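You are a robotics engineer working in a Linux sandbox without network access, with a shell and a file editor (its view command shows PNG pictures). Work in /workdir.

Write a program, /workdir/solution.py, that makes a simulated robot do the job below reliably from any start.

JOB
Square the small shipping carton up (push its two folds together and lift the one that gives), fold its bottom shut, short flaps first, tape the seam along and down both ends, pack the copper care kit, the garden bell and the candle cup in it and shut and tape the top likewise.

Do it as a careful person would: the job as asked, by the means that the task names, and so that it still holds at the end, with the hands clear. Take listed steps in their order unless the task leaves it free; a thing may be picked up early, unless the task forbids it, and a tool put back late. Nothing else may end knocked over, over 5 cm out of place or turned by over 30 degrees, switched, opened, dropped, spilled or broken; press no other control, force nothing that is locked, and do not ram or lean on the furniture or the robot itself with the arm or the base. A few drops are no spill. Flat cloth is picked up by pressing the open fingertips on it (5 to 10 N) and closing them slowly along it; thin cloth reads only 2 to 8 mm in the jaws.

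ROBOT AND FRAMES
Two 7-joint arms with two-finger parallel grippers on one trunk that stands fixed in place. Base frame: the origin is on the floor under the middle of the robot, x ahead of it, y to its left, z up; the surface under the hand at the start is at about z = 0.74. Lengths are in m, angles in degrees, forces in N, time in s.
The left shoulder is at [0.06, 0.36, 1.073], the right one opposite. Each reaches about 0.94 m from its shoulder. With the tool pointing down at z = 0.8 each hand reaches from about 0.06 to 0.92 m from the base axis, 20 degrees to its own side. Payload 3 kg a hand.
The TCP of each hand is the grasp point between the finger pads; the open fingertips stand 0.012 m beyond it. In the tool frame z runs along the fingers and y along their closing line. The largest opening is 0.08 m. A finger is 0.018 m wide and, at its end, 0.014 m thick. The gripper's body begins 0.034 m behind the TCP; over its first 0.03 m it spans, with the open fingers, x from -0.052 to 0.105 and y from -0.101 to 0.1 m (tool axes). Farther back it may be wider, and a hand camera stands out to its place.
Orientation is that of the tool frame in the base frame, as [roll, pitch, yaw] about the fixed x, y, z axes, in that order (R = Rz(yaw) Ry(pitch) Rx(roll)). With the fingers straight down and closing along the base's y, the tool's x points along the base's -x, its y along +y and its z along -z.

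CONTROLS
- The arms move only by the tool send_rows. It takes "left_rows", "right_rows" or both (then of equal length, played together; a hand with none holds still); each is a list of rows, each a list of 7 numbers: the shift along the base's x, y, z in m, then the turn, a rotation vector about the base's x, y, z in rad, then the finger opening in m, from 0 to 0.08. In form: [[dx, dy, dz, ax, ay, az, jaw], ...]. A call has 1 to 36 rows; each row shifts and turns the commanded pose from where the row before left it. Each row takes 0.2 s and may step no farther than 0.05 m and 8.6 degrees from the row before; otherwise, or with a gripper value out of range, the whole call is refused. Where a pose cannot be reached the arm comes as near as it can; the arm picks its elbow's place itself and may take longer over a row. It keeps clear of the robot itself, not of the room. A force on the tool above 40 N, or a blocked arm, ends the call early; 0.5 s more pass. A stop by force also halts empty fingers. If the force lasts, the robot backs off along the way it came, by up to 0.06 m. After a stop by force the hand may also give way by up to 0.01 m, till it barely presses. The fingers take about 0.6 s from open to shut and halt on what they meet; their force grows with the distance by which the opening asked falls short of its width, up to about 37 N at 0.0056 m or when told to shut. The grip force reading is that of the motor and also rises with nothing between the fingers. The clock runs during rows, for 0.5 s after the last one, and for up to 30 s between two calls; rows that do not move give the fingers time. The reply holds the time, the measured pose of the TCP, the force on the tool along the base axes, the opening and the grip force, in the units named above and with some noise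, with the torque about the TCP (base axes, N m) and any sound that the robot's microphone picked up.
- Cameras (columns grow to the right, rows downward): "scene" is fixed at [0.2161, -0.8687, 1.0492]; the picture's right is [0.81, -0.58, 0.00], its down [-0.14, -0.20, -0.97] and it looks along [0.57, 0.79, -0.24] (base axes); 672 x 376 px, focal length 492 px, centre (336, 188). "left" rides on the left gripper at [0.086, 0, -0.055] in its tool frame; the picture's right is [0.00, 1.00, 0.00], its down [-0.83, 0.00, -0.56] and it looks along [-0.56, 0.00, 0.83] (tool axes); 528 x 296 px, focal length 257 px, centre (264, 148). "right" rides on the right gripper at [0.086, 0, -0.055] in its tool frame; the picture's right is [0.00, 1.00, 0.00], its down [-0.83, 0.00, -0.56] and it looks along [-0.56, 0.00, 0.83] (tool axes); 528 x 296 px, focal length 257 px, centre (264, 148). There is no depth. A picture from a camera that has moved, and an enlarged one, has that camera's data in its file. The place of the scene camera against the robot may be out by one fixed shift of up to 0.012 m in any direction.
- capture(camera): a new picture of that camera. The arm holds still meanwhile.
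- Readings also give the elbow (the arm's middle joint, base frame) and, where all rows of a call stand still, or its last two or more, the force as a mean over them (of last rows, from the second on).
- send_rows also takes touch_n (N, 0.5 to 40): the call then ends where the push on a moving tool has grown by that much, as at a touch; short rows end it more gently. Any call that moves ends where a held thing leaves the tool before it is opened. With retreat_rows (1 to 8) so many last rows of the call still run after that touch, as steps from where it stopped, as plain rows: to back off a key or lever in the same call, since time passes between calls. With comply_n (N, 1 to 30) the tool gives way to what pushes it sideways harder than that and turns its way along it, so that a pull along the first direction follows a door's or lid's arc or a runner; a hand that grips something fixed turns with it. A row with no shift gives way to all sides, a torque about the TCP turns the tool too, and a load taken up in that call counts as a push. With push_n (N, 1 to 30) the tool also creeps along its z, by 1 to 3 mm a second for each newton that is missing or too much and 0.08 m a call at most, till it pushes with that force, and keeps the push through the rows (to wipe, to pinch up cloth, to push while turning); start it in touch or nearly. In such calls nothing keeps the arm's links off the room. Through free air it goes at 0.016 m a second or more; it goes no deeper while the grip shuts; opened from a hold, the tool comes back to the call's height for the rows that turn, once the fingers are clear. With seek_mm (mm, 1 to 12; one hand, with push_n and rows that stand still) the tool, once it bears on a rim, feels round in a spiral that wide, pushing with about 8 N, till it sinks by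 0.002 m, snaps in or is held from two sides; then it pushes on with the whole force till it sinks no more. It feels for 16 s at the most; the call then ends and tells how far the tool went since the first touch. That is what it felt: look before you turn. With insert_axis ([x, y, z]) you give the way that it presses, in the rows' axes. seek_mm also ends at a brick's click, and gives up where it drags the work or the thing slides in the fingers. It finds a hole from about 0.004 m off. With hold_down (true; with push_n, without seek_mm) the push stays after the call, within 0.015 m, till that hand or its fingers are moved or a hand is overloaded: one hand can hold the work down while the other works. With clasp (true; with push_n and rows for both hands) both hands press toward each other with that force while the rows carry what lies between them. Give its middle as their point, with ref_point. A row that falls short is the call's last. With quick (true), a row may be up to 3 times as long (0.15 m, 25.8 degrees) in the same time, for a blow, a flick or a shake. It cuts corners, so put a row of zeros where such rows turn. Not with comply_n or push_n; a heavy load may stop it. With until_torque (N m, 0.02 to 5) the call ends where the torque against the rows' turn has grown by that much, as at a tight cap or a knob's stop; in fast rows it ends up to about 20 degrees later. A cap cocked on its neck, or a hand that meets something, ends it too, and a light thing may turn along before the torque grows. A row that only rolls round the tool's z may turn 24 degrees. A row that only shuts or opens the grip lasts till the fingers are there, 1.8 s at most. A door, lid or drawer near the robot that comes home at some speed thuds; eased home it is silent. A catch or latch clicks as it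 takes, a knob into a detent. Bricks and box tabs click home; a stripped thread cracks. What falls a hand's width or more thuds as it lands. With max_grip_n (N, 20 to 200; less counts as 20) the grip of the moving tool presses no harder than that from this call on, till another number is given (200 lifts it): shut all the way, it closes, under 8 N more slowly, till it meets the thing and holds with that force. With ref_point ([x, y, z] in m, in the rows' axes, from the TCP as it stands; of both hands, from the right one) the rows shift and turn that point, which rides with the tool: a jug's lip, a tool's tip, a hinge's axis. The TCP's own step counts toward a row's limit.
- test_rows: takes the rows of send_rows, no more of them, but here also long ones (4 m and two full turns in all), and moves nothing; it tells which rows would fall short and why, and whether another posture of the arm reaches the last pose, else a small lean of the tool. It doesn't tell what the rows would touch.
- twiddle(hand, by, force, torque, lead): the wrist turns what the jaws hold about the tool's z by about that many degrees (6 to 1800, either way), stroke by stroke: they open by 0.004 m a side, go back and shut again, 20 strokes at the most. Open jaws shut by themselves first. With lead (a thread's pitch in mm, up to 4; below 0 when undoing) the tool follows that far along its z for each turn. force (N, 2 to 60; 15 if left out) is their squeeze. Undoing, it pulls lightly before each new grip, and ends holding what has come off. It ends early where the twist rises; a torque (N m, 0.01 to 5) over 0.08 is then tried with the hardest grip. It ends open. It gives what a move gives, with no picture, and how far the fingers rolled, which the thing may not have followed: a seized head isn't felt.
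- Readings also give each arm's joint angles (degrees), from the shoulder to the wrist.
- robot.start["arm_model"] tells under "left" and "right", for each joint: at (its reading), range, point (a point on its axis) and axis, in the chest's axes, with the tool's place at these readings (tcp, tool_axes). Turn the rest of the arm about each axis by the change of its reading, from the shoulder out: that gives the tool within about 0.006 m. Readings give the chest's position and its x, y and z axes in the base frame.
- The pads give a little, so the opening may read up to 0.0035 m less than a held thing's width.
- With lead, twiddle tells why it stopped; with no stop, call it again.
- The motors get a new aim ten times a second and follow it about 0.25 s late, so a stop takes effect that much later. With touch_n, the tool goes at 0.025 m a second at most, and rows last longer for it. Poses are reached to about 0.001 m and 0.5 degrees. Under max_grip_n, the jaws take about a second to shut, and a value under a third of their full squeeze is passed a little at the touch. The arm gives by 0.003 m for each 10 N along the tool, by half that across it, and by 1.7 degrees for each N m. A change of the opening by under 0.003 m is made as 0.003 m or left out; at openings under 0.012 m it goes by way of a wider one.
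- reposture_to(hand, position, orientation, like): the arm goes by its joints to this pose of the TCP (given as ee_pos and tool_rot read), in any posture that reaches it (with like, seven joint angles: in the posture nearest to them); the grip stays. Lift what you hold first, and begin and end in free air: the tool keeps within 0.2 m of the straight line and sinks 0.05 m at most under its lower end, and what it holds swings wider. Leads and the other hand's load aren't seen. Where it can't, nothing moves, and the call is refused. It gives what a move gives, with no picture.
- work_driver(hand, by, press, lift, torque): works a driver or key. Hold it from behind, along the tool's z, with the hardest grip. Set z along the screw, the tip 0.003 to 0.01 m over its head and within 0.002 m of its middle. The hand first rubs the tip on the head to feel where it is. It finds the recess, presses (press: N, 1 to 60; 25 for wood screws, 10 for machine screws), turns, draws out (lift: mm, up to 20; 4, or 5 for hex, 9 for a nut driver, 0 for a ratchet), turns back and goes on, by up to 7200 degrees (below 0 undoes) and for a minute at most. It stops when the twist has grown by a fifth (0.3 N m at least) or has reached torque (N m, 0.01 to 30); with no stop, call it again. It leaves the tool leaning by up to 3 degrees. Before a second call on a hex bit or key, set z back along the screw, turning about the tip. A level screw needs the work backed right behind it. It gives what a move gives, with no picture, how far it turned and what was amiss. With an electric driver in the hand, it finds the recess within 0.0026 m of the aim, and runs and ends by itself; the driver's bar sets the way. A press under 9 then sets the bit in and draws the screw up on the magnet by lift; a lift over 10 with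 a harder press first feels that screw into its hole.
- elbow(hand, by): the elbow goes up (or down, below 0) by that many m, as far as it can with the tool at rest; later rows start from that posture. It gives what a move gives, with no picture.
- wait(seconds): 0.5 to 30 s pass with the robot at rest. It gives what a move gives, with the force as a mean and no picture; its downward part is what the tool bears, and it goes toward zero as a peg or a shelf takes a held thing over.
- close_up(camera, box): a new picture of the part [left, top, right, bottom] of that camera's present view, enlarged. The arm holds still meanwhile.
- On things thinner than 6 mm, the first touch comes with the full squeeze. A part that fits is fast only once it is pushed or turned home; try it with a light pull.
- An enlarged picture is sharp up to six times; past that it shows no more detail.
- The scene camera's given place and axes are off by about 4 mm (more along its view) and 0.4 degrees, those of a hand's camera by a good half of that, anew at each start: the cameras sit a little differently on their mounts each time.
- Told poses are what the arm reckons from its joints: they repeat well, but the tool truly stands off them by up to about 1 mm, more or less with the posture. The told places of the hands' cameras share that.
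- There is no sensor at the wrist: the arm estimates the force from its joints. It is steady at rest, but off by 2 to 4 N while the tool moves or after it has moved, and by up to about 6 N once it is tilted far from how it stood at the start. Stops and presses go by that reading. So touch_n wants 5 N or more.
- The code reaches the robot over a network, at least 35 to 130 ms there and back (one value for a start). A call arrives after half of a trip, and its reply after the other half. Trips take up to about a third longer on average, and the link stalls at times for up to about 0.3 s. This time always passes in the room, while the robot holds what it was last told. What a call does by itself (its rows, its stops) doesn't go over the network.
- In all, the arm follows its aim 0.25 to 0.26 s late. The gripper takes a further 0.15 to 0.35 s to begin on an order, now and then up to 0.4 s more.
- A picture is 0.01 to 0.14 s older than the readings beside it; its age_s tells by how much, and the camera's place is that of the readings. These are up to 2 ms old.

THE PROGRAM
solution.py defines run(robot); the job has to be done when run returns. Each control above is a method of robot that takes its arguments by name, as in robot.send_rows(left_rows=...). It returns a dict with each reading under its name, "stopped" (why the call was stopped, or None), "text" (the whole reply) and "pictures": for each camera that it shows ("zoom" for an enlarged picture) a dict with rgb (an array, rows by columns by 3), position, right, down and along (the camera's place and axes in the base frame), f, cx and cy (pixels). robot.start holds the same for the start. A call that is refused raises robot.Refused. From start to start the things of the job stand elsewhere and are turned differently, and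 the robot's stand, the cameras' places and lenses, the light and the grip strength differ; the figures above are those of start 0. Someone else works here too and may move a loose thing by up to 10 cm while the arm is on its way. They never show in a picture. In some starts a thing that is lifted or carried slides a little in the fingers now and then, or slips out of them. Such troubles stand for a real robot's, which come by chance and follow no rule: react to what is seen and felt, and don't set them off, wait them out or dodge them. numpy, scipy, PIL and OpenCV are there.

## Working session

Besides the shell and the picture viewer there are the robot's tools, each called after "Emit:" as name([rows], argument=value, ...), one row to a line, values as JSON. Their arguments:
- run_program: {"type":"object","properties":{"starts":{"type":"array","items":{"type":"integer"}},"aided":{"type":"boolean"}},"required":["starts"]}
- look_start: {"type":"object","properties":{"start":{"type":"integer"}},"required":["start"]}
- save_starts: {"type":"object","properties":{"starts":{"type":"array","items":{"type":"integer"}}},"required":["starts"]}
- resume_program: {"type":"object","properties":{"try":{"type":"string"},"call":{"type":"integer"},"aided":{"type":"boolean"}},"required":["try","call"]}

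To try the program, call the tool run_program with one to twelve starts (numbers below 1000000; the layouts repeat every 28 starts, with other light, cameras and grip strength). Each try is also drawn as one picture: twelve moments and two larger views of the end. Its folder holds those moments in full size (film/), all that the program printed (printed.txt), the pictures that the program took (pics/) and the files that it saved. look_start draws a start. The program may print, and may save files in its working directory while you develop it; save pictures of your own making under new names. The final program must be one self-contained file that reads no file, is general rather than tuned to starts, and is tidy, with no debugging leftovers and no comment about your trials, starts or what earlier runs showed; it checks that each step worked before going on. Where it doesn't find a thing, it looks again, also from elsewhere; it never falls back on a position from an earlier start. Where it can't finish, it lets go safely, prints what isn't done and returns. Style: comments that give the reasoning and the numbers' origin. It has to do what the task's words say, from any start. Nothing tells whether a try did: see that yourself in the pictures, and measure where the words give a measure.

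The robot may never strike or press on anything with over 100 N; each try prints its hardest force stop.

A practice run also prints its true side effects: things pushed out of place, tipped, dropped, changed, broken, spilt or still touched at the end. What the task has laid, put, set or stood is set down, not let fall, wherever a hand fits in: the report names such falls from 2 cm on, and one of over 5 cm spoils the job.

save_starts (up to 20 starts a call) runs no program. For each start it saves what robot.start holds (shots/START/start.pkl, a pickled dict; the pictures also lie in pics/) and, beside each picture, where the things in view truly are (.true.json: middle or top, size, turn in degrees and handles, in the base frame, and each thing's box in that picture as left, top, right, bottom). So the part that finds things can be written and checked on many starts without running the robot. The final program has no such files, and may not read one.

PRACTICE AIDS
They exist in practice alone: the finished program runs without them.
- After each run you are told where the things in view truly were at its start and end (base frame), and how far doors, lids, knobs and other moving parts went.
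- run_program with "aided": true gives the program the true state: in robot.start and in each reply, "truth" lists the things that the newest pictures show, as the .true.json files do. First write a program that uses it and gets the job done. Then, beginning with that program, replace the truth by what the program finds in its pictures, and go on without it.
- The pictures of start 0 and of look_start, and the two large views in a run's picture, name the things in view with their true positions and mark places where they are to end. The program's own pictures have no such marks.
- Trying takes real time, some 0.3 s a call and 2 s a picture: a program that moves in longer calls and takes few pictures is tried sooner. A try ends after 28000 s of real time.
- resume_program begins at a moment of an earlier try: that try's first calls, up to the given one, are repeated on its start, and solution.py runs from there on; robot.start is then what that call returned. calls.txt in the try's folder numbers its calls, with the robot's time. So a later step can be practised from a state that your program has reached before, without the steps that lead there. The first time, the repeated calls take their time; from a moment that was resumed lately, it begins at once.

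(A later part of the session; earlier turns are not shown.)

View /workdir/v/a.png

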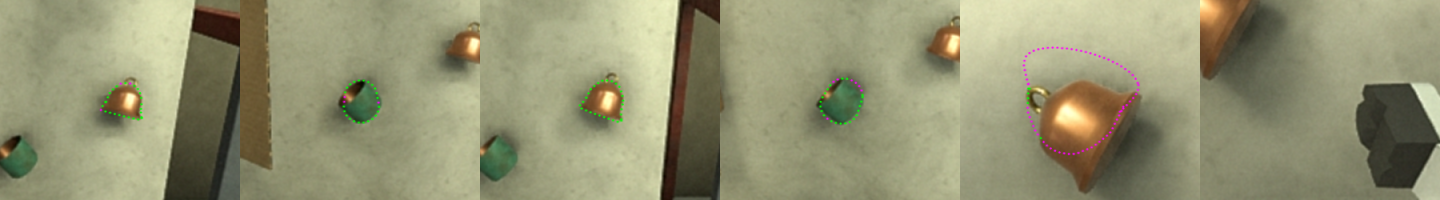

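```bash
cd /workdir && cat src/a_head.py src/b_arms.py src/c_things.py
```

```text
"""Set up a flat shipping carton, tape its bottom, pack three things, tape its top.

The work is done at one place in front of the robot that both arms reach well:
  1. the goods are parked to the left of that place and the flat carton is slid onto it,
  2. the carton is squared into a tube and stood on its top flaps,
  3. the bottom, now uppermost, is folded (short flaps first) and taped,
  4. the box is turned over and packed, and the top is folded and taped the same way.
Things are found by fitting their known shapes to the hand cameras' pictures. Every step
looks first and checks afterwards, and is repeated if the check fails.

Lengths are in m, angles in degrees, all in the robot's base frame unless said otherwise.
"""
from collections import namedtuple
from itertools import islice

import cv2
import numpy as np
from scipy.spatial.transform import Rotation

# ---------------------------------------------------------------------------------------
# Geometry
# ---------------------------------------------------------------------------------------
EX, EY, EZ = np.eye(3)
DOWN = np.diag([-1.0, 1.0, -1.0])   # fingers down, closing along y, camera toward the robot
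TABLE = 0.74                        # height of the table top


def vec(*values):
    return np.array(values, float)


def unit(v):
    return v / np.linalg.norm(v)


def sin(degrees):
    return np.sin(np.radians(degrees))


def cos(degrees):
    return np.cos(np.radians(degrees))


def wrap(angle, period=360.0):
    """The equivalent angle that is nearest to zero."""
    return (angle + period / 2) % period - period / 2


def heading(degrees):
    return vec(cos(degrees), sin(degrees), 0)


def azimuth(v):
    return np.degrees(np.arctan2(v[1], v[0]))


def at_height(p, z):
    return vec(p[0], p[1], z)


def rot(axis, degrees):
    return Rotation.from_rotvec(unit(axis) * np.radians(degrees)).as_matrix()


def rotvec(R):
    return Rotation.from_matrix(R).as_rotvec()


def matrix(rotation_vector):
    return Rotation.from_rotvec(rotation_vector).as_matrix()


def leaning(toward, lean=0.0):
    """Tool axes with the camera on the side `toward` (an azimuth) and the fingers tilted
    from straight down by `lean` to that side, which lifts the camera."""
    return rot(EZ, toward) @ rot(EY, -lean) @ np.diag([1.0, -1.0, -1.0])


class Trouble(Exception):
    """A step did not go as planned. It may be tried again."""


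# ---------------------------------------------------------------------------------------
# Arms
# ---------------------------------------------------------------------------------------
Pose = namedtuple("Pose", "p R jaw", defaults=(None, None))   # None: stays as it is
HANDS = ("left", "right")
SIDE = {"left": 1, "right": -1}
SHOULDER = {hand: vec(0.06, 0.36 * SIDE[hand], 1.073) for hand in HANDS}
OPEN = 0.08
CAMERA_AT = vec(0.086, 0, -0.055)          # hand camera, tool frame
CAMERA_ALONG = unit(vec(-0.56, 0, 0.83))
# Fingers are 18 mm wide and end 12 mm beyond the TCP, so these are the two edges of their
# ends. A tool that leans touches with one of them.
TIP_CAMERA_SIDE = vec(0.009, 0, 0.012)
TIP_FAR_SIDE = vec(-0.009, 0, 0.012)
TIP_MIDDLE = vec(0, 0, 0.012)
# The last joint spans 328 degrees. As a twist about the vertical from DOWN, the middle of
# that span is here; a hand must not be turned through the side opposite to it.
TWIST_MIDDLE = {"left": -60.0, "right": 60.0}


def tip_pose(point, R, jaw=None, tip=TIP_CAMERA_SIDE):
    """The pose that puts an edge of the fingertips at `point`."""
    return Pose(point - R @ tip, R, jaw)


def view_pose(target, turn, slant, distance):
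    """The pose from which the hand camera sees `target` in the middle of its picture,
    `slant` off the vertical, looking toward the azimuth `turn`."""
    R = rot(EZ, turn) @ rot(EY, 34.0 - slant) @ DOWN      # the camera is mounted at 34 degrees
    return Pose(target - R @ (CAMERA_ALONG * distance + CAMERA_AT), R, OPEN)


def swing_twist(hand, R):
    """Split a tool orientation into its lean (a rotation vector) and its twist."""
    axis = np.cross(-EZ, R[:, 2])
    size = np.linalg.norm(axis)
    swing = axis / max(size, 1e-9) * np.arctan2(size, -R[2, 2])
    twist = azimuth((matrix(swing).T @ R @ DOWN.T)[:, 0])
    return swing, TWIST_MIDDLE[hand] + wrap(twist - TWIST_MIDDLE[hand])


class Arms:
    """Turns absolute poses into the robot's relative rows, and failures into Trouble."""

    def __init__(self, robot):
        self.robot = robot
        self.reading = robot.start
        self.heard = ""
        self.aim = {}
        for hand in HANDS:
            self.aim[hand] = self.pose(hand)

    def pose(self, hand):
        angles = self.reading[hand + "_tool_rot"]
        return Pose(vec(*self.reading[hand + "_ee_pos"]),
                    Rotation.from_euler("xyz", angles, degrees=True).as_matrix(),
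                    self.gap(hand))

    def gap(self, hand):
        return min(max(self.reading[hand + "_finger_gap"], 0.0), OPEN)

    def force(self, hand):
        return vec(*self.reading[hand + "_ft_force"])

    def _aim_from_reading(self, hands):
        for hand in hands:
            self.aim[hand] = self.pose(hand)._replace(jaw=self.aim[hand].jaw)

    def _filled(self, pose, before):
        return Pose(*(old if new is None else new for new, old in zip(pose, before)))

    def move(self, speed=0.2, turn=35.0, touch=None, **ways):
        """Move in straight lines through `left=` and/or `right=`, each a Pose or a list
        of them (lists of equal length are played together). Speeds are in m/s and deg/s.
        With `touch` (N) the move ends at a contact; returns whether it did."""
        ways = {h: [way] if isinstance(way, Pose) else way for h, way in ways.items()}
        rows = {hand: [] for hand in ways}
        now = {hand: self.aim[hand] for hand in ways}
        for poses in zip(*ways.values()):
            goal = {h: self._filled(pose, now[h]) for h, pose in zip(ways, poses)}
            step = {h: np.r_[goal[h].p - now[h].p, rotvec(goal[h].R @ now[h].R.T)] for h in ways}
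            # A row lasts 0.2 s and may go 0.05 m and 8.6 degrees.
            count = max(max(np.linalg.norm(s[:3]) / min(0.2 * speed, 0.049),
                            np.degrees(np.linalg.norm(s[3:])) / min(0.2 * turn, 8.4))
                        for s in step.values())
            count = max(1, int(np.ceil(count - 1e-6)))
            for hand in ways:
                rows[hand] += [[*map(float, step[hand] / count), float(goal[hand].jaw)]] * count
            now = goal
        options = {} if touch is None else {"touch_n": touch}
        for first in range(0, len(next(iter(rows.values()))), 36):
            part = {hand: rows[hand][first:first + 36] for hand in ways}
            try:
                reply = self.robot.send_rows(**{h + "_rows": part[h] for h in ways}, **options)
            except self.robot.Refused as refusal:
                raise Trouble(f"a move was refused ({refusal})")
            self.reading = reply
            self.heard += "".join(line for line in reply["text"].splitlines() if "heard" in line)
            for hand in ways:
                p, R, jaw = self.aim[hand]
                for row in part[hand]:
                    p, R, jaw = p + row[:3], matrix(row[3:6]) @ R, row[6]
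                self.aim[hand] = Pose(p, R, jaw)
            if reply["stopped"] or "out of reach" in reply["text"]:
                self._aim_from_reading(ways)
                reason = reply["stopped"] or "a pose was out of reach"
                if touch is not None and "as was asked" in reason:
                    return True
                raise Trouble(reason)
        return False

    def _legs(self, ways):
        """Cut free-air moves into legs along which lean and twist change evenly and
        apart, so that the wrist takes the way round that its last joint allows."""
        ways = {h: [way] if isinstance(way, Pose) else way for h, way in ways.items()}
        legs = {hand: [] for hand in ways}
        now = {hand: self.aim[hand] for hand in ways}
        for poses in zip(*ways.values()):
            goal = {h: self._filled(pose, now[h]) for h, pose in zip(ways, poses)}
            ends = {h: (*swing_twist(h, now[h].R), *swing_twist(h, goal[h].R)) for h in ways}
            count = 1 + int(max(abs(e[3] - e[1]) for e in ends.values()) / 33)
            for hand, (swing0, twist0, swing1, twist1) in ends.items():
                for t in np.arange(1, count + 1) / count:
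                    lean = matrix(swing0 + t * (swing1 - swing0))
                    R = lean @ rot(EZ, twist0 + t * (twist1 - twist0)) @ DOWN
                    p = now[hand].p + t * (goal[hand].p - now[hand].p)
                    legs[hand].append(Pose(p, R, goal[hand].jaw))
            now = goal
        return legs

    def fly(self, speed=0.24, **ways):
        """Like move, but through free air. On arrival the aim is set to the measured
        pose, which clears any offset that earlier stops have left."""
        # Two rows at rest let the arm catch up with its aim before it is read.
        legs = {hand: way + way[-1:] * 2 for hand, way in self._legs(ways).items()}
        self.move(speed=speed, turn=42, **legs)
        self._aim_from_reading(ways)

    def can_fly(self, hand, way):
        rows, now = [], self.aim[hand]
        for pose in self._legs({hand: way})[hand]:
            rows.append([*map(float, np.r_[pose.p - now.p, rotvec(pose.R @ now.R.T)]), OPEN])
            now = pose
        try:
            return "every row is in reach" in self.robot.test_rows(**{hand + "_rows": rows})["text"]
        except self.robot.Refused:
            return False

    def shifted(self, hand, by, jaw=None):
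        return Pose(self.aim[hand].p + by, None, jaw)

    def grip(self, hand, jaw):
        """Open or shut the fingers and return their opening once they have come to rest."""
        self.move(**{hand: [Pose(None, None, jaw)] * 3})
        return self.gap(hand)

    def wait(self, seconds):
        self.reading = self.robot.wait(seconds=seconds)

    def take_posture(self, hand, joints):
        """The elbow drifts with every move. Bring it back, the hand staying where it is."""
        if np.abs(vec(*self.reading[hand + "_joint angles"]) - joints).max() > 8:
            try:
                self.reading = self.robot.reposture_to(
                    hand=hand, position=self.reading[hand + "_ee_pos"],
                    orientation=self.reading[hand + "_tool_rot"], like=list(joints))
            except self.robot.Refused:
                self.raise_elbow(hand)
            self._aim_from_reading([hand])

    def raise_elbow(self, hand):
        self.reading = self.robot.elbow(hand=hand, by=0.3)



# ---------------------------------------------------------------------------------------
# The things of the job (sizes measured on them)
# ---------------------------------------------------------------------------------------
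BOARD = 0.0036           # thickness of the corrugated board
HALF_LONG = 0.1118       # middle of the box to the middle of a short wall
HALF_SHORT = 0.0768      # middle of the box to the middle of a long wall
WALL = 0.111             # height of the walls
FLAP = 0.075             # hinge to free edge
FLAT_SHEAR = -88.0       # the flat carton is a tube that is sheared this far


def block(low, high):
    """The corners of a block whose edges run along the axes."""
    return np.array([(x, y, z) for x in (low[0], high[0]) for y in (low[1], high[1])
                     for z in (low[2], high[2])], float)


def rings(*profile):
    """Points of a body of revolution about z, from (height, radius) pairs."""
    around = np.arange(0, 360, 10)
    return np.vstack([np.column_stack([r * cos(around), r * sin(around), np.full(len(around), z)])
                      for z, r in profile])


class Box(namedtuple("Box", "stance centre yaw shear flaps", defaults=(0.0, (0.0,) * 4))):
    """The carton. `stance` is "lying" (on a long wall), "inverted" (on its top flaps) or
    "upright". `centre` is the point of the table under its middle, `yaw` the direction
    of the long walls and `shear` how far the short walls lean that way. On the flat
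    carton, yaw thus points from the raised fold, which gives, to the other one.
    `flaps` holds how far the upper flaps are bent inward: the short ones at +along and
    -along, then the long ones at +across and -across."""

    @property
    def is_flat(self):
        return self.shear < -80

    @property
    def along(self):
        return heading(self.yaw)

    @property
    def across(self):
        return heading(self.yaw + 90)

    @property
    def hinge(self):
        """Height over the table of the upper long flaps' hinges."""
        return FLAP + WALL + 0.0005 if self.stance == "inverted" else WALL + 0.002

    def point(self, along, across, up):
        """A point in the box's own directions; `up` counts from the long flaps' hinges."""
        return self.centre + along * self.along + across * self.across + (self.hinge + up) * EZ

    def shape(self):
        """Convex parts: the four upper flaps, the walls as one, and straight lower flaps."""
        long, short = HALF_LONG - BOARD / 2, HALF_SHORT - BOARD / 2     # inside
        if self.stance == "lying":
            wide, axis = EZ, -self.across
            middle = self.centre + (BOARD + short * cos(self.shear)) * EZ
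        else:
            wide, axis, middle = self.across, EZ, self.point(0, 0, -WALL / 2)
        slanted = wide * cos(self.shear) + self.along * sin(self.shear)
        square = self.along * cos(self.shear) - wide * sin(self.shear)
        # Of each wall: the middle of its inside, its direction, its outward normal and
        # its half length. The short flaps are hinged one board lower than the long ones.
        sides = [(middle + s * long * self.along, slanted, s * square, short, BOARD) for s in (1, -1)]
        sides += [(middle + s * short * slanted, self.along, s * wide, long, 0.0) for s in (1, -1)]
        upper, walls, lower = [], [], []
        for (inside, direction, out, half, lowered), angle in zip(sides, self.flaps):
            centre = inside + out * BOARD / 2
            panel = block((-half, -BOARD / 2, -WALL / 2), (half, BOARD / 2, WALL / 2))
            flap = block((0.002 - half, -BOARD / 2, 0), (half - 0.002, BOARD / 2, FLAP))
            bent = [direction, out * cos(angle) + axis * sin(angle), axis * cos(angle) - out * sin(angle)]
            hinge = (WALL / 2 + 0.001 - lowered) * axis
            walls.append(centre + panel @ [direction, out, axis])
            upper.append(centre + hinge + flap @ bent)
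            lower.append(centre - hinge + flap @ [direction, out, -axis])
        return upper + [np.vstack(walls)] + ([] if self.stance == "upright" else lower)


SIZE = {"kit": (0.092, 0.050, 0.032), "bell": (0.053, 0.053, 0.051), "cup": (0.049, 0.049, 0.038)}
GOOD_SHAPE = {
    "kit": [block((-0.045, -0.0247, 0), (0.045, 0.0247, 0.033))],
    "bell": [rings((0, 0.0263), (0.002, 0.0263), (0.011, 0.0225)),
             rings((0.011, 0.0225), (0.024, 0.0205), (0.032, 0.016), (0.038, 0.0107), (0.041, 0.003))],
    "cup": [rings((0, 0.0225), (0.038, 0.0233))]}
# Tipped over, the kit lies on a long side, the cup on its wall, the bell on rim and shoulder.
TIPPING = {"kit": rot(EX, 90), "bell": rot(EY, 107), "cup": rot(EY, 90)}


class Good(namedtuple("Good", "name centre yaw tipped", defaults=(0.0, False))):
    """A thing to be packed; `centre` is the point of the table under its middle, and `yaw`
    the direction of the kit's long side or of a tipped round one's axis."""

    @property
    def tilt(self):
        return TIPPING[self.name] if self.tipped else np.eye(3)

    @property
    def size(self):
        return np.abs(self.tilt.round() @ SIZE[self.name])

    @property
    def round(self):
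        return self.name != "kit" and not self.tipped

    def shape(self):
        R = rot(EZ, self.yaw) @ self.tilt
        parts = [(part - SIZE[self.name][2] / 2 * EZ) @ R.T for part in GOOD_SHAPE[self.name]]
        lowest = min(part[:, 2].min() for part in parts)
        return [self.centre + part - lowest * EZ for part in parts]


GUN_HEIGHT = 0.029                      # of the gun's origin, as it lies
ROLL_AT, ROLL_RADIUS = vec(0.1295, 0.027, 0), 0.053
ROLLER_AT = vec(0.2368, -0.0324, 0)     # the pressure roller, 12 mm in radius
HANDLE = np.vstack([block((-0.058, -y, -z), (0.0685, y, z)) for y, z in ((0.0105, 0.0135), (0.006, 0.018))])
ROLL = ROLL_AT + rings((-0.0235, ROLL_RADIUS), (0.027, ROLL_RADIUS))
HUB = ROLL_AT + rings((0.0257, 0.037))

# The gun is held by the very front of its handle: what the roller presses with is limited
# by the leverage that prises the jaws open. The camera is over the handle's rear, which
# keeps the last joint in its range from one end wall to the other. In the gun's frame:
GUN_GRIP = Pose(vec(0.062, 0, 0), leaning(180, -10))


def slid_grip(slide):
    """GUN_GRIP after the gun has slid in the jaws by (x, z, turn about y)."""
    back = rot(EY, -slide[2])
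    return Pose(GUN_GRIP.p - back @ vec(slide[0], 0, slide[1]), back @ GUN_GRIP.R)


class Gun(namedtuple("Gun", "p R")):
    """The tape gun's frame: origin in the middle of the handle, x toward the nose, z along
    the axis of the roll (up as it lies on the table)."""

    def place(self, points):
        return self.p + points @ self.R.T
```

```bash
cd /workdir && cat src/d_1_views.py
```

```text
# ---------------------------------------------------------------------------------------
# Pictures, and fitting a known shape to them
# ---------------------------------------------------------------------------------------
def ramp(x, low, high):
    return np.clip((x - low) / (high - low), 0, 1)


# Colours by two ratios that shade does not change: warm = log(R/B), green = log(G/sqrt(RB)),
# both 0 on the table. Measured (warm, green): floor and tissue box (0.15, 0), board
# (0.5 to 0.9, 0.05), copper (0.7, -0.05), tape (1.1, 0.2), the gun's red (1, -0.5), the
# kit's blue (-0.8, 0) and the cup's green (-0.1, 0.3). The limits lie between these.
COLOURS = {
    "brown": lambda warm, green: ramp(warm, 0.15, 0.4) * ramp(green, -0.3, -0.15),
    "copper": lambda warm, green: ramp(warm, 0.4, 0.6) * ramp(green, 0.05, 0.0),
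    "orange": lambda warm, green: ramp(warm, 0.6, 0.9) * ramp(green, 0.02, 0.12),
    "red": lambda warm, green: ramp(warm, 0.1, 0.3) * ramp(green, -0.1, -0.25),
    "red or orange": lambda warm, green: ramp(warm, 0.25, 0.6),
    "blue": lambda warm, green: ramp(warm, -0.2, -0.45),
    "green": lambda warm, green: ramp(warm, 0.45, 0.25) * ramp(green, 0.06, 0.16),
    "green or brown": lambda warm, green: np.maximum(ramp(warm, 0.15, 0.4), ramp(green, 0.06, 0.16)),
}


def sample(image, pixels):
    """Interpolated values at an array of (column, row); 0 outside the picture."""
    pixels = np.clip(pixels, -9, 9999).astype(np.float32)
    return cv2.remap(image, pixels[..., 0], pixels[..., 1], cv2.INTER_LINEAR)


class View:
    """A hand camera's picture. A shape is a list of convex parts, each an array of points."""

    def __init__(self, hand, picture, pose, white, mount):
        self.hand, self.picture, self.mount = hand, picture, mount
        self.position = vec(*picture["position"])
        self.axes = np.array([picture[axis] for axis in ("right", "down", "along")], float)
        # The added 4 keeps the grain of black pixels from passing for colour.
        self.rgb = ((picture["rgb"] + 4.0) / white).astype(np.float32)
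        red, green, blue = cv2.split(np.log(cv2.GaussianBlur(self.rgb, (0, 0), 0.7)))
        self.warm, self.green, self.light = red - blue, green - (red + blue) / 2, green
        self.masks = {}
        finger = np.vstack([block((-0.012, -0.002, -0.03), (0.012, 0.016, 0.014)),
                            block((-0.014, 0.004, -0.03), (0.014, 0.03, -0.015))]) + pose.jaw / 2 * EY
        self.free = 1 - self.draw([pose.p + finger * (1, side, 1) @ pose.R.T for side in (1, -1)])

    def mask(self, colour):
        if colour not in self.masks:
            mask = self.masks[colour] = COLOURS[colour](self.warm, self.green).astype(np.float32)
            if colour == "blue":       # fill in the kit's white lettering
                for patch in cv2.findContours(np.uint8(mask > 0.9), cv2.RETR_EXTERNAL, cv2.CHAIN_APPROX_SIMPLE)[0]:
                    cv2.fillConvexPoly(mask, cv2.convexHull(patch), 1)
        return self.masks[colour]

    def in_camera(self, points, mount=None):
        """`mount` is how the camera sits off its told place: a turn and a shift."""
        mount = self.mount if mount is None else mount
        return ((points - self.position) @ self.axes.T - mount[3:]) @ matrix(mount[:3])

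    def project(self, points, mount=None):
        local = self.in_camera(points, mount)
        flat = local[..., :2] / np.maximum(local[..., 2:], 0.003)
        # Pixel (0, 0) covers the picture's coordinates from 0 to 1.
        return self.picture["f"] * flat + (self.picture["cx"] - 0.5, self.picture["cy"] - 0.5)

    def faces(self, shape):
        return all(self.in_camera(part)[:, 2].min() > 0.003 for part in shape)

    def draw(self, shape):
        canvas = np.zeros(self.rgb.shape[:2], np.float32)
        for part in shape:
            corners = np.round(self.project(part) * 16).astype(np.int32)
            cv2.fillConvexPoly(canvas, cv2.convexHull(corners), 1, shift=4)
        return canvas

    def ignore(self, shape):
        self.free *= 1 - self.draw(shape)

    def share(self, shape, colour):
        """How much of what is in sight of a shape has this colour."""
        area = self.draw(shape) * self.free
        return float((area * self.mask(colour)).sum() / max(area.sum(), 1))

    def from_above(self, image, xs, ys, z):
        """The image as it falls on a level plane: a row for each x, a column for each y."""
        return sample(image, self.project(np.stack(np.meshgrid(xs, ys, z, indexing="ij"), -1)[:, :, 0]))

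    def outline(self, shape):
        """Spots 3 pixels apart round the shape's outline, as far as it is in sight: the
        two points that each lies between, how far between, its pixel and its normal."""
        pixels = self.project(np.vstack(shape))
        ends, first = [], 0
        for part in shape:
            hull = cv2.convexHull(pixels[first:first + len(part)].astype(np.float32), returnPoints=False)
            ends.append(first + np.column_stack([hull, np.roll(hull, -1)]))
            first += len(part)
        ends = np.vstack(ends)
        sides = pixels[ends[:, 1]] - pixels[ends[:, 0]]
        reached = np.cumsum(np.linalg.norm(sides, axis=1) + 1e-9)
        way = np.arange(0, reached[-1], 3.0)
        side = np.searchsorted(reached, way)
        length = np.diff(reached, prepend=0)[side]
        between = (1 - (reached[side] - way) / length)[:, None]
        spots = pixels[ends[side, 0]] + between * sides[side]
        normals = sides[side, ::-1] * (1, -1) / length[:, None]
        drawn = self.draw(shape)
        inner, outer = (spots - 2.5 * normals)[None], (spots + 2.5 * normals)[None]
        keep = ((sample(drawn * self.free, inner) > 0.9) & (sample((1 - drawn) * self.free, outer) > 0.9))[0]
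        return ends[side][keep], between[keep], spots[keep], normals[keep]

    def edges(self, spots, normals, colour, reach):
        """How far along each normal the colour ends, in pixels; NaN where it does not."""
        steps = np.arange(-reach - 3, reach + 3.1, 0.5)
        pixels = spots[:, None] + steps[:, None] * normals[:, None]
        kernel = np.r_[0, np.ones(5), 0, -np.ones(5), 0].astype(np.float32)[None] / 5
        drop = cv2.filter2D(sample(self.mask(colour), pixels), -1, kernel)[:, 6:-6]
        best = np.argmax(drop - 0.2 * np.abs(steps[6:-6]) / reach, axis=1)
        rows = np.arange(len(spots))[:, None]
        window = rows, best[:, None] + np.arange(13)
        # To a fraction of a pixel: each colour across the edge is a blend of those on
        # its two sides, and the inner one's parts add up to the edge's place.
        colours = sample(self.rgb, pixels)[window]
        inner, outer = colours[:, :2].mean(axis=1)[:, None], colours[:, -2:].mean(axis=1)[:, None]
        plane = np.cross(inner, outer)
        of_inner = np.maximum((np.cross(colours, outer) * plane).sum(axis=2), 0)
        of_outer = np.maximum((np.cross(inner, colours) * plane).sum(axis=2), 0)
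        blend = (of_inner / (of_inner + of_outer + 1e-12))[:, 2:-2]
        found = (drop[rows[:, 0], best] > 0.4) & (sample(self.free, pixels)[window].min(axis=1) > 0.9)
        return np.where(found, steps[best + 6] + 0.5 * (blend.sum(axis=1) - 4.5), np.nan)


def overlap(views, shape, colour):
    """Pixels of the shape that have the colour, less those that have not."""
    return sum(float((view.draw(shape) * view.free * (2 * view.mask(colour) - 1)).sum()) for view in views)


def climb(score, start, strides):
    """Raise a score by steps along one parameter at a time, halving them four times."""
    best, top = vec(*start), score(start)
    for scale in (1, 0.5, 0.25, 0.125, 0.0625):
        for _ in range(8):
            before = top
            for step in np.diag(strides)[np.nonzero(strides)] * scale:
                for trial in (best + step, best - step):
                    value = score(trial)
                    if value > top:
                        best, top = trial, value
                        break
            if top == before:
                break
    return best


def fit(views, shapes, start, spread, mounts=None):
    """Move the outlines of shapes(parameters), a dict by colour, onto the pictures' edges.
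    `spread` is how far each parameter may be expected to be off its start. With
    mounts(parameters), a dict by hand, the cameras' mounts are fitted too.
    Returns the parameters and the share of the outline that has met an edge."""
    start, spread = vec(*start), vec(*spread)

    def mount(view, x):
        return mounts(x)[view.hand] if mounts else view.mount

    def misses(x):
        points = {colour: np.vstack(shape) for colour, shape in shapes(x).items()}
        parts = []
        for view, colour, ends, between, goals, normals in matches:
            a, b = view.project(points[colour], mount(view, x))[ends.T]
            parts.append(((a + between * (b - a) - goals) * normals).sum(axis=1))
        return np.concatenate(parts)

    x = start
    for reach in (9, 5, 3, 2):
        matches, total = [], 0
        for view in views:
            view.mount = mount(view, x)
            for colour, shape in shapes(x).items():
                ends, between, spots, normals = view.outline(shape)
                if len(spots) and view.faces(shape):
                    total += len(spots)
                    offsets = view.edges(spots, normals, colour, reach)
                    goals, found = spots + offsets[:, None] * normals, np.isfinite(offsets)
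                    matches.append((view, colour, ends[found], between[found], goals[found], normals[found]))
        if total < 12:
            return x, 0.0
        for _ in range(3):
            miss = misses(x)
            slope = np.column_stack([(misses(x + step) - miss) * 1000 for step in np.diag(spread) / 1000])
            # Edges of other things count the less the farther off they are. Neighbouring
            # spots err alike, so each is only trusted to about 2 pixels.
            weighted = slope.T / (1 + (miss / (0.35 * reach)) ** 2) / 2 ** 2
            x = x - spread * np.linalg.solve(weighted @ slope + np.eye(len(x)),
                                             weighted @ miss + (x - start) / spread)
    return x, float((np.abs(misses(x)) < 1.5).sum() / total)
```

```bash
cd /workdir && cat src/d_2_eyes.py
```

```text
# ---------------------------------------------------------------------------------------
# Finding the things
# ---------------------------------------------------------------------------------------
GOOD_COLOUR = {"kit": "blue", "bell": "brown", "cup": "green or brown"}
NEAREST = 0.0165                                # the hand cameras' least distance
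CELL = 0.004                                   # of the maps of the table
MAP_X = np.arange(0.44, 0.98, CELL)            # up to the leaflet, whose drawings are brown too
MAP_Y = np.arange(-0.85, 0.52, CELL)


def disc(radius):
    """A kernel that averages a map over a disc."""
    steps = np.arange(-int(radius / CELL), int(radius / CELL) + 1) * CELL
    inside = (np.hypot(*np.meshgrid(steps, steps)) <= radius).astype(np.float32)
    return inside / inside.sum()


def peaks(response, count):
    """The places on the table of a map's highest peaks, at least 40 mm apart."""
    response, places = response.copy(), []
    for _ in range(count):
        row, column = np.unravel_index(np.argmax(response), response.shape)
        if response[row, column] < 0.15:
            break
        places.append(vec(MAP_X[row], MAP_Y[column], TABLE))
        cv2.circle(response, (int(column), int(row)), int(0.04 / CELL), 0, -1)
    return places


def colour_map(views, colour, height):
    """Where the views show a colour at this height over the table."""
    def total(image_of):
        return sum(view.from_above(image_of(view), MAP_X, MAP_Y, TABLE + height) for view in views)
    return total(lambda view: view.free * view.mask(colour)) / np.maximum(total(lambda view: view.free), 1)


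def moved(thing, x):
    return thing._replace(centre=vec(x[0], x[1], TABLE), yaw=x[2])


class Eyes:
    """Each find_ method returns a thing as it is seen now, or raises Trouble."""

    def __init__(self, robot, arms):
        self.robot, self.arms = robot, arms
        self.mount = {hand: np.zeros(6) for hand in HANDS}
        self.white = {}
        self.views = []         # the newest ones

    def shoot(self, *hands):
        views = self.views = []
        for hand in hands:
            picture = self.robot.capture(camera=hand)["pictures"][hand]
            if hand not in self.white:
                self.white[hand] = self.table_colour(View(hand, picture, self.arms.pose(hand), 1.0, self.mount[hand]))
            views.append(View(hand, picture, self.arms.pose(hand), self.white[hand], self.mount[hand]))
        return views

    @staticmethod
    def table_colour(view):
        """Each camera has its own colour cast, which its first picture of the table shows."""
        xs, ys = np.arange(0.6, 0.87, 0.01), np.arange(-0.6, 0.26, 0.01)
        free, warm, rgb = (view.from_above(image, xs, ys, TABLE) for image in (view.free, view.warm, view.rgb))
        bare = (free > 0.9) & (warm < np.percentile(warm[free > 0.9], 20) + 0.25)
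        return np.median(rgb[bare] / rgb[bare][:, 1:2], axis=0) * np.median(rgb[bare][:, 1])

    @staticmethod
    def find_left_edge(view):
        """The y at which the pale table top drops into the dark."""
        ys = np.arange(0.56, 0.2, -0.002)
        brightness = view.from_above(np.exp(view.light), np.arange(0.58, 0.86, 0.005), ys, TABLE)
        return ys[3:-3][np.argmax(np.median(brightness[:, 6:] - brightness[:, :-6], axis=0))]

    # ----- carton ----------------------------------------------------------------------
    def find_flat(self, views):
        brown = colour_map(views, "brown", 0.01) - colour_map(views, "orange", 0.01)
        for place in peaks(cv2.filter2D(brown, -1, disc(0.15)), 1):
            guess = Box("lying", place, 90.0, FLAT_SHEAR)
            rough = max((climb(lambda x: overlap(views, moved(guess, x).shape(), "brown"),
                               (*place[:2], yaw), (0.03, 0.03, 16)) for yaw in (45, 90, 135)),
                        key=lambda x: overlap(views, moved(guess, x).shape(), "brown"))
            # The dark slots between the upper layer's flaps are 35 mm off the middle,
            # away from the fold that gives.
            flat = moved(guess, rough)
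            if self.slots(views, flat._replace(yaw=flat.yaw + 180)) > self.slots(views, flat):
                flat = flat._replace(yaw=wrap(flat.yaw + 180))
            x, met = fit(views, lambda x: {"brown": moved(flat, x).shape()}, (*flat.centre[:2], flat.yaw), (0.02, 0.02, 5))
            if met > 0.4 and max(view.share(moved(flat, x).shape(), "brown") for view in views) > 0.95:
                return moved(flat, x)
        raise Trouble("the flat carton is not in sight")

    @staticmethod
    def slots(views, flat):
        """How much darker than the board the darkest line near the slots' place is."""
        across = np.r_[-0.12:-0.065:0.005, 0.065:0.12:0.005][None, :, None]
        points = flat.centre + 0.009 * EZ + np.arange(0.02, 0.05, 0.001)[:, None, None] * flat.along + across * flat.across
        lines = [sample(view.light, view.project(points)).mean(axis=1) for view in views]
        return max(np.median(line) - line.min() for line in lines)

    def calibrate(self, views, flat):
        """Fit the cameras' mounts together with the flat carton, seen from several sides.
        The mounts are known to be off by about 0.25 degrees and 2 to 3 mm."""
        def mounts(x):
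            return {"left": x[3:9], "right": x[9:]}

        x, met = fit(views, lambda x: {"brown": moved(flat, x).shape()}, np.r_[flat.centre[:2], flat.yaw, np.zeros(12)],
                     [0.02, 0.02, 5] + [0.005, 0.005, 0.005, 0.002, 0.002, 0.003] * 2, mounts)
        if met < 0.7:
            raise Trouble("the pictures of the flat carton do not agree")
        self.mount = mounts(x)
        return moved(flat, x)

    def find_box(self, views, guesses):
        """The first of the guesses that can be made to fit well, else the best one."""
        best, top = None, 0.55
        for guess in guesses:
            box, met = self.fit_box(views, guess)
            if met > top:
                best, top = box, met
            if top > 0.75:
                break
        self.met = top  # DEV
        if best is None:
            raise Trouble("the carton is not in sight")
        return best

    @staticmethod
    def fit_box(views, guess):
        def box(x):
            return moved(guess, x)._replace(shear=x[3], flaps=tuple(x[4:]))

        def score(x):
            # A flap inside the others' outline is taken to be as expected.
            return overlap(views, box(x).shape(), "brown") - 3 * np.abs(x[4:] - guess.flaps).sum()

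        standing = guess.stance != "lying"
        x = np.r_[guess.centre[:2], guess.yaw, guess.shear, guess.flaps]
        x = climb(score, x, (0.04, 0.04, 16, 4 if standing else 24, 0, 0, 0, 0))
        for index in range(4, 8) if standing else ():
            x = max((np.where(np.arange(8) == index, angle, x) for angle in (x[index], *range(-90, 100, 10))), key=score)
        x = climb(score, x, (0.008, 0.008, 4, 4, 0, 0, 0, 0))
        x, met = fit(views, lambda x: {"brown": box(x).shape()}, x, [0.01, 0.01, 4, 4] + [12 if standing else 2] * 4)
        return box(x), met

    @staticmethod
    def has_moved(views, box):
        """Whether a place 2 cm or more away explains the pictures clearly better."""
        views = [view for view in views if view.faces(box.shape())]

        def score(x):
            return overlap(views, moved(box, x).shape(), "brown")

        here = np.r_[box.centre[:2], box.yaw]
        best = climb(score, here, (0.04, 0.04, 0))
        return np.linalg.norm(best - here) > 0.02 and score(best) - score(here) > 0.05 * abs(score(best))

    @staticmethod
    def short_flap_angles(views, box):
        """Folded short flaps lie inside the box's outline. Their free edges are sought
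        as the step from their lit top to the dark inside."""
        angles = np.arange(66.0, 125)
        found = []
        for end in (1, -1):
            slanted = box.across * cos(box.shear) + box.along * sin(box.shear)
            inward = -end * np.cross(slanted, EZ)
            hinge = box.point(end * HALF_LONG, 0, -BOARD) + np.linspace(-0.06, 0.06, 25)[:, None] * slanted
            directions = (sin(angles)[:, None] * inward + cos(angles)[:, None] * EZ)[:, None]
            steps, counts = 0, 0
            for view in views:
                # The long flap and wall on the camera's side hide a part.
                side = np.sign((view.position - box.centre) @ box.across)
                wall = block((-HALF_LONG, side * HALF_SHORT, -WALL), (HALF_LONG, side * HALF_SHORT, 0))
                clear = view.free * (1 - view.draw([box.shape()[2 if side > 0 else 3],
                                                    np.array([box.point(*corner) for corner in wall])]))
                on, off = (view.project(hinge + (FLAP + beyond) * directions) for beyond in (-0.003, 0.003))
                seen = sample(clear, on) * sample(clear, off)
                steps += (seen * np.clip(sample(view.light, on) - sample(view.light, off), -0.5, 1)).sum(axis=1)
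                counts += seen.sum(axis=1)
            response = steps / np.maximum(counts, 8)
            strong = np.maximum(response - 0.75 * response.max(), 0)
            found.append(float(strong @ angles / strong.sum()) if response.max() > 0.15 else 0.0)
        return found

    @staticmethod
    def is_taped(view, box, end):
        """Whether there is tape on both sides of the seam for 30 mm down the far (1) or the
        near (-1) wall. From the near end the whole top is checked too."""
        def covered(line):
            def warmth(across):
                return sample(view.warm, view.project(np.array([[box.point(x, across, z) for x, z in line]])))

            # Seen at a slant the glossy tape pales, but it stays 0.28 warmer than the board.
            board = np.median([warmth(-0.05), warmth(0.05)])
            return all(np.mean(warmth(across) > board + 0.13) > 0.8 for across in (-0.008, 0.008))

        return (covered([(end * (HALF_LONG + BOARD / 2), up) for up in np.arange(-0.03, -0.007, 0.002)]) and
                (end > 0 or covered([(along, BOARD) for along in np.arange(-0.105, 0.106, 0.005)])))

    # ----- goods -----------------------------------------------------------------------
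    @staticmethod
    def is_in_box(name, view, box):
        """From above, each good shows a few hundred pixels of its colour in the opening."""
        colour = {"kit": "blue", "bell": "copper", "cup": "green"}[name]
        opening = view.draw([np.array([box.point(x, y, 0) for x in (-0.105, 0.105) for y in (-0.07, 0.07)])])
        lit = cv2.blur(view.mask(colour) * (view.light > -2.2), (3, 3)) > 0.7
        return (opening * view.free * lit).sum() > 60

    def find_good(self, name, views, box):
        """On the table, beside the carton. It is only taken to lie tipped over if it does
        not fit standing."""
        for view in views:
            view.ignore(box.shape())
        chart = colour_map(views, GOOD_COLOUR[name], 0.02)
        places = peaks(1.6 * cv2.filter2D(chart, -1, disc(0.024)) - 2 * cv2.filter2D(chart, -1, disc(0.06)), 4)
        best, top = None, 0.5
        for tipped, yaws in ((False, (0, 60, 120) if name == "kit" else (0,)), (True, range(0, 360, 60))):
            needed = top + 0.2 * tipped
            for start in [Good(name, place, yaw, tipped) for place in places for yaw in yaws]:
                good, rating = self.rate_good(views, start)
                if rating > max(top, needed):
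                    best, top = good, rating
            if top > 0.75:
                break
        self.met = top  # DEV
        if best is None:
            raise Trouble(f"the {name} is not in sight")
        return best

    @staticmethod
    def rate_good(views, start):
        def shapes(x):
            # From near by, a camera that sits 3 mm off shows it 2 % too large or too small.
            good = moved(start, x)
            return {colour: [good.centre + x[3] * (part - good.centre) for part in good.shape()]}

        colour = GOOD_COLOUR[start.name]
        turn = 0 if start.round else 16
        x = climb(lambda x: overlap(views, shapes(x)[colour], colour),
                  (*start.centre[:2], start.yaw, 1), (0.008, 0.008, turn, 0))
        x, met = fit(views, shapes, x, (0.01, 0.01, max(turn, 0.001), 0.012))
        good = moved(start, x)
        # Seen from above, bell and cup are both copper discs; the cup's wall adds green.
        areas = [view.draw(good.shape()) * view.free for view in views]
        green = sum((area * view.green).sum() for area, view in zip(areas, views)) / max(np.sum(areas), 1)
        if good.name != "kit" and (green > 0.015) != (good.name == "cup"):
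            return good, 0.0
        return good, met * min(1.0, max(view.share(good.shape(), colour) for view in views) / 0.7)

    # ----- tape gun --------------------------------------------------------------------
    def find_gun(self, views):
        """The gun as it lies on the table. Its red hub is found first, then its handle."""
        def gun(x):
            return Gun(vec(x[0], x[1], TABLE + GUN_HEIGHT) - rot(EZ, x[2]) @ ROLL_AT, rot(EZ, x[2]))

        def shapes(x):
            handle, hub, roll = (gun(x).place(part) for part in (HANDLE, HUB, ROLL))
            return {"red": [handle, hub], "red or orange": [handle, roll]}

        def score(x):
            return overlap(views, shapes(x)["red"], "red")

        for place in peaks(cv2.filter2D(colour_map(views, "red", 0.055), -1, disc(0.035)), 2):
            x = max((vec(*place[:2], yaw) for yaw in range(-180, 180, 6)), key=score)
            x, met = fit(views, shapes, climb(score, x, (0.008, 0.008, 4)), (0.01, 0.01, 5))
            self.met = met  # DEV
            if met > 0.5:
                return gun(x)
        raise Trouble("the tape gun is not in sight")

    def find_slide(self):
        """How the gun sits off GUN_GRIP: (x, z, turn about y) in its own frame, the
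        ways in which it can slide between the jaws. The right camera sees its handle from
        30 mm away and a bit of the roll."""
        view, = self.shoot("right")
        tool = self.arms.pose("right")

        def shapes(x):
            # From so near, the rest of the mount's error shows; x[3:] takes it up.
            R = tool.R @ GUN_GRIP.R.T
            turned = R @ rot(EZ, x[4]) @ rot(EY, x[2])
            gun = Gun(tool.p + R @ vec(x[0], x[3], x[1]) - turned @ GUN_GRIP.p, turned)
            # The camera shows nothing that is nearer than NEAREST, so the handle is cut there.
            handle, forward = gun.place(HANDLE), turned[:, 0]
            missing = np.maximum(NEAREST - view.in_camera(handle)[:, 2], 0)
            handle += np.outer(missing / (forward @ view.axes[2]), forward)
            return {"red": [handle], "red or orange": [handle, gun.place(ROLL)]}

        def score(x):
            return overlap([view], shapes(x)["red"], "red")

        x = max((vec(0, 0, turn, 0, 0) for turn in range(-14, 12)), key=score)
        x = climb(score, x, (0, 0.002, 2, 0.002, 0))
        for _ in range(3):
            x, met = fit([view], shapes, x, (0.005, 0.003, 5, 0.002, 2))
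        self.met = met  # DEV
        # Held too far back, the handle would look the same, but the roll would be missing.
        handle, roll = shapes(x)["red or orange"]
        view.ignore([handle])
        if met < 0.18 or view.share([roll], "red or orange") < 0.15:
            raise Trouble("the gun does not sit in the fingers as it should")
        return x[:3]
```

```bash
cd /workdir && cat src/e_1_plan.py src/e_1b_roller.py
```

```text
# ---------------------------------------------------------------------------------------
# Places, and the planning of grasps
# ---------------------------------------------------------------------------------------
# The box stands here: within both arms' reach, with room to turn it over in front of the
# leaflet, and where the right wrist can follow the tape gun down both of its ends.
WORK = vec(0.68, -0.10, TABLE)
# The hands rest where their cameras see the box from the front left and the front right.
REST = {hand: view_pose(WORK + 0.12 * EZ, -50 * SIDE[hand], 39, 0.5) for hand in HANDS}
REST_JOINTS = {"left": (8, -5, 22, 106, 3, 74, -21), "right": (2, -17, 6, 118, 5, 75, -43)}
# Views of each hand's half of the table. The later ones are for what the first one misses.
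LOOKOUTS = {
    "left": [view_pose(vec(x, y, TABLE), turn, slant, 0.57) for x, y, turn, slant in
             ((0.75, 0.12, 0, 22), (0.82, 0.26, 0, 30), (0.80, -0.02, -25, 30), (0.62, 0.12, -40, 15))],
    "right": [view_pose(vec(x, y, TABLE), turn, slant, 0.55) for x, y, turn, slant in
              ((0.79, -0.48, 0, 27), (0.82, -0.64, -15, 32), (0.80, -0.30, 15, 30), (0.62, -0.48, 30, 15))]}
LEFT_ASIDE = Pose(vec(0.5, 0.48, 1.15), DOWN)      # out of the right arm's way
OVER_ALL = 1.06     # a TCP this high clears the highest flap, 0.26 m over the table

# How the goods are held for packing and where they go. All three are stacked in the 70 mm
# strip that the top's short flaps do not sweep: the kit across the bottom, the bell and
# the cup on it. The hand only fits into the box with its bar along the seam and its camera
# over a long wall, and the leans lift the camera over that wall.
# ahead, up: the TCP from the good's foot; across, height: the TCP in the box.
Packing = namedtuple("Packing", "ahead up lean box_lean across height")
PACKING = {"kit": Packing(0.028, 0.030, 18, 30, -0.030, 0.052),
           "bell": Packing(0.0, 0.024, 28, 28, -0.033, 0.061),
           "cup": Packing(0.0, 0.038, 6, 6, 0.022, 0.075)}
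# The goods wait in a row, with room for a finger between them; by preference in this
# order, which has the tallest one farthest from the left wrist.
SLOTS = {"kit": 0.60, "cup": 0.69, "bell": 0.78}
NEAR = 0.72         # this far from its shoulder a hand still takes things in any direction

Obstacle = namedtuple("Obstacle", "centre yaw size round")


def block_points(low, high):
    axes = [np.linspace(a, b, 2 + int((b - a) / 0.015)) for a, b in zip(low, high)]
    return np.stack(np.meshgrid(*axes), -1).reshape(-1, 3)


# The open hand in its tool frame: fingers, bar, motor and camera.
HAND_POINTS = np.vstack([
    block_points((-0.009, 0.036, -0.034), (0.009, 0.054, 0.012)),
    block_points((-0.009, -0.054, -0.034), (0.009, -0.036, 0.012)),
    block_points((-0.024, -0.101, -0.064), (0.024, 0.101, -0.034)),
    block_points((-0.052, -0.03, -0.1), (-0.03, 0.03, -0.06)),
    block_points((0.074, -0.02, -0.086), (0.113, 0.02, -0.047))])


def distance_to(points, thing):
    """How far points are beside or above a thing on the table (negative: inside it)."""
    local = (points - thing.centre) @ rot(EZ, thing.yaw)
    if thing.round:
        beside = np.hypot(local[:, 0], local[:, 1]) - thing.size[0] / 2
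    else:
        beside = (np.abs(local[:, :2]) - vec(*thing.size[:2]) / 2).max(axis=1)
    return np.maximum(beside, local[:, 2] - thing.size[2])


def clearance(pose, obstacles):
    """The least distance between the open hand and the obstacles or, for all but the
    fingers, the table. The leaflet leans back from x = 0.91, or from behind the good."""
    points = HAND_POINTS @ pose.R.T + pose.p
    body = points[HAND_POINTS[:, 2] < -0.033]
    behind = max(0.91, pose.p[0] + 0.06) + 0.3 * (body[:, 2] - TABLE) - body[:, 0]
    return min([body[:, 2].min() - TABLE, behind.min()] + [distance_to(points, o).min() for o in obstacles])


def outward(hand, p):
    """The level way from a shoulder to a point."""
    return at_height(p - SHOULDER[hand], 0)


def strain(hand, pose):
    """0 where an arm reaches a pose with ease, 1 near its limits (from the arm model):
    0.715 m from the shoulder to the wrist, which is 0.207 m behind the TCP and 0.088 m off
    the tool's axis; the ends of the last joint; and the end of the one before it, which
    lets the fingers lean outward by 30 degrees at 0.55 m and by 45 degrees at 0.65 m."""
    to_shoulder = SHOULDER[hand] - (pose.p - 0.207 * pose.R[:, 2])
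    axial = to_shoulder @ pose.R[:, 2]
    stretch = np.hypot(axial, np.linalg.norm(to_shoulder - axial * pose.R[:, 2]) - 0.088)
    twist = SIDE[hand] * swing_twist(hand, pose.R)[1]
    out = outward(hand, pose.p)
    bend = np.degrees(np.arcsin(unit(out) @ pose.R[:, 2])) - 150 * (np.linalg.norm(out) - 0.55)
    return max(0.0, (stretch - 0.64) / 0.055, (twist - 75) / 25, (-190 - twist) / 30, (bend - 20) / 10)


def footprint(thing):
    corners = np.array([(x, y, 0) for x in (-0.5, 0, 0.5) for y in (-0.5, 0, 0.5)]) * thing.size
    return corners @ rot(EZ, thing.yaw).T + thing.centre


def room_around(good, obstacles):
    return min([0.05] + [distance_to(footprint(good), obstacle).min() for obstacle in obstacles])


def grasps(hand, good, ahead, up, leans, obstacles):
    """Ways to take a good, the best first, as (pose, toward, lean)."""
    rated = []
    for toward in np.arange(-180, 180, 15) if good.round else (good.yaw, good.yaw + 180):
        for lean in leans:
            pose = Pose(good.centre + ahead * heading(toward) + up * EZ, leaning(toward, lean), OPEN)
            room = clearance(pose, obstacles)
            load = max(strain(hand, pose), strain(hand, pose._replace(p=pose.p + 0.1 * EZ)))
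            if room > 0.003 and load < 1.4:
                cost = load + max(0.0, 0.02 - room) / 0.01 + abs(lean) / 100
                rated.append((cost + abs(wrap(toward + 90)) / 1000, pose, toward, lean))
    return [entry[1:] for entry in sorted(rated, key=lambda entry: entry[0])]


def transfers(hand, good, places, obstacles):
    """Ways to bring a good to one of the places, the best first, as (grasp, goal).
    A good at the very end of the reach is taken with the tips of the fingers."""
    usual = grasps(hand, good, 0.0, 0.024, (0, 10, 20, 30, 40), obstacles)
    utmost = grasps(hand, good, 0.016 - good.size[0] / 2, packing(good).up, (45,), obstacles)
    for grasp, toward, lean in usual[:8] + utmost[:3]:
        turns = (0, -30, 30, -60, 60, -90, 90) if good.round else (wrap(-90 - toward), wrap(90 - toward))
        for place in places:
            for turn in sorted(turns, key=abs):
                goal = Pose(place.centre + rot(EZ, turn) @ (grasp.p - good.centre), leaning(toward + turn, lean))
                if strain(hand, goal) < 0.9 and clearance(goal, obstacles) > 0.008:
                    yield grasp, goal
                    break


def packing(good):
    """A cup that lies on its side has to be held lower, by its widest part."""
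    how = PACKING[good.name]
    lower = 0.012 if good.tipped and good.name == "cup" else 0.0
    return how._replace(up=how.up - lower, height=how.height - lower)


# ---------------------------------------------------------------------------------------
# Guiding the tape gun
# ---------------------------------------------------------------------------------------
def gun_way(gun, grip, clearance):
    """The hand's poses from over a lying gun to where it hangs nose down to the right of
    the box. As it is turned, its nose (0.187 m from the fingers) stays `clearance` over
    the table, so it cannot fall far."""
    start, yaw = gun.place(GUN_GRIP.p), azimuth(gun.R[:, 0])
    way = []
    for t in np.linspace(0, 1, 7):
        early, tilt = min(1.5 * t, 1.0), 90 * t
        R = rot(EZ, yaw + early * wrap(-90 - yaw)) @ rot(EY, tilt)
        p = at_height(start + early * (vec(0.64, -0.42, 0) - start),
                      TABLE + clearance + 0.187 * sin(tilt) + GUN_HEIGHT * cos(tilt))
        way.append(Pose(p + R @ (grip.p - GUN_GRIP.p), R @ grip.R))
    return way


class Roller:
    """Moves the gun in the right hand by its roller. A place is (along, up, nose): the
    roller's axle over the seam, in the box's directions and from the top of the shut
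    flaps, with the gun pointing down but its nose `nose` degrees ahead of its handle."""

    def __init__(self, arms, eyes, box):
        self.arms, self.eyes, self.box = arms, eyes, box
        self.slide = np.zeros(3)
        self.sunk = 0.0                      # how much shorter the gun has felt than it is
        self.place = 0.134, -0.051, 8        # 8 mm off the far wall, at the strip's foot

    def pose(self, along, up, nose=0.0):
        box, grip = self.box, slid_grip(self.slide)
        forward = sin(nose) * box.along - cos(nose) * EZ
        R = np.column_stack([forward, np.cross(-box.across, forward), -box.across])
        return Pose(box.point(along, 0, BOARD + up) + self.sunk * forward + R @ (grip.p - ROLLER_AT), R @ grip.R)

    def come_beside(self):
        """Over the far wall the arm would be stretched too far, so the gun comes from the side."""
        p, R, _ = self.pose(*self.place)
        self.arms.fly(right=Pose(p - vec(0.01, 0.14, 0), R))
        self.follow_slide()

    def roll(self, *places, speed=0.03):
        self.place = places[-1]
        self.arms.move(right=[self.pose(*place) for place in places], speed=speed, turn=20)

    def press(self, place, normal):
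        """Set the roller with 9 N on a face of the box, which with the arm gives by 0.4 mm
        for each newton. Returns whether that force was reached."""
        free = self.arms.force("right")
        for _ in range(4):
            self.roll(place, speed=0.015)
            missing = 9 - (self.arms.force("right") - free) @ normal
            if abs(missing) < 3:
                return True
            self.sunk += missing / 2500
        return False

    def follow_slide(self):
        """Look whether the gun has slid in the jaws, and allow for it from now on: 4 degrees
        would put the tape 12 mm off the seam. Changes within the camera's error are left out.
        Returns whether there was a change."""
        seen = self.eyes.find_slide()
        if (np.abs(seen) > (0.018, 0.012, 11)).any():
            raise Trouble("the gun has slid too far in the fingers")
        changed = np.abs(seen - self.slide) > (0.009, 0.0025, 1.3)
        if changed[0]:
            self.sunk = 0.0
        # A shift across the handle and a turn look much alike, so they go together.
        self.slide = np.where([changed[0], changed[1:].any(), changed[1:].any()], seen, self.slide)
        return changed.any()

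    def leave(self):
        """Off the box and away to the right, which cuts the tape while the box is still held."""
        along, up = self.place[:2]
        away = 0.03 * EZ if abs(along) < 0.11 and up > 0 else 0.02 * np.sign(along) * self.box.along
        p = self.arms.pose("right").p
        self.arms.move(right=[Pose(p + away), Pose(p + away - vec(0.01, 0.17, 0))], speed=0.1)
```

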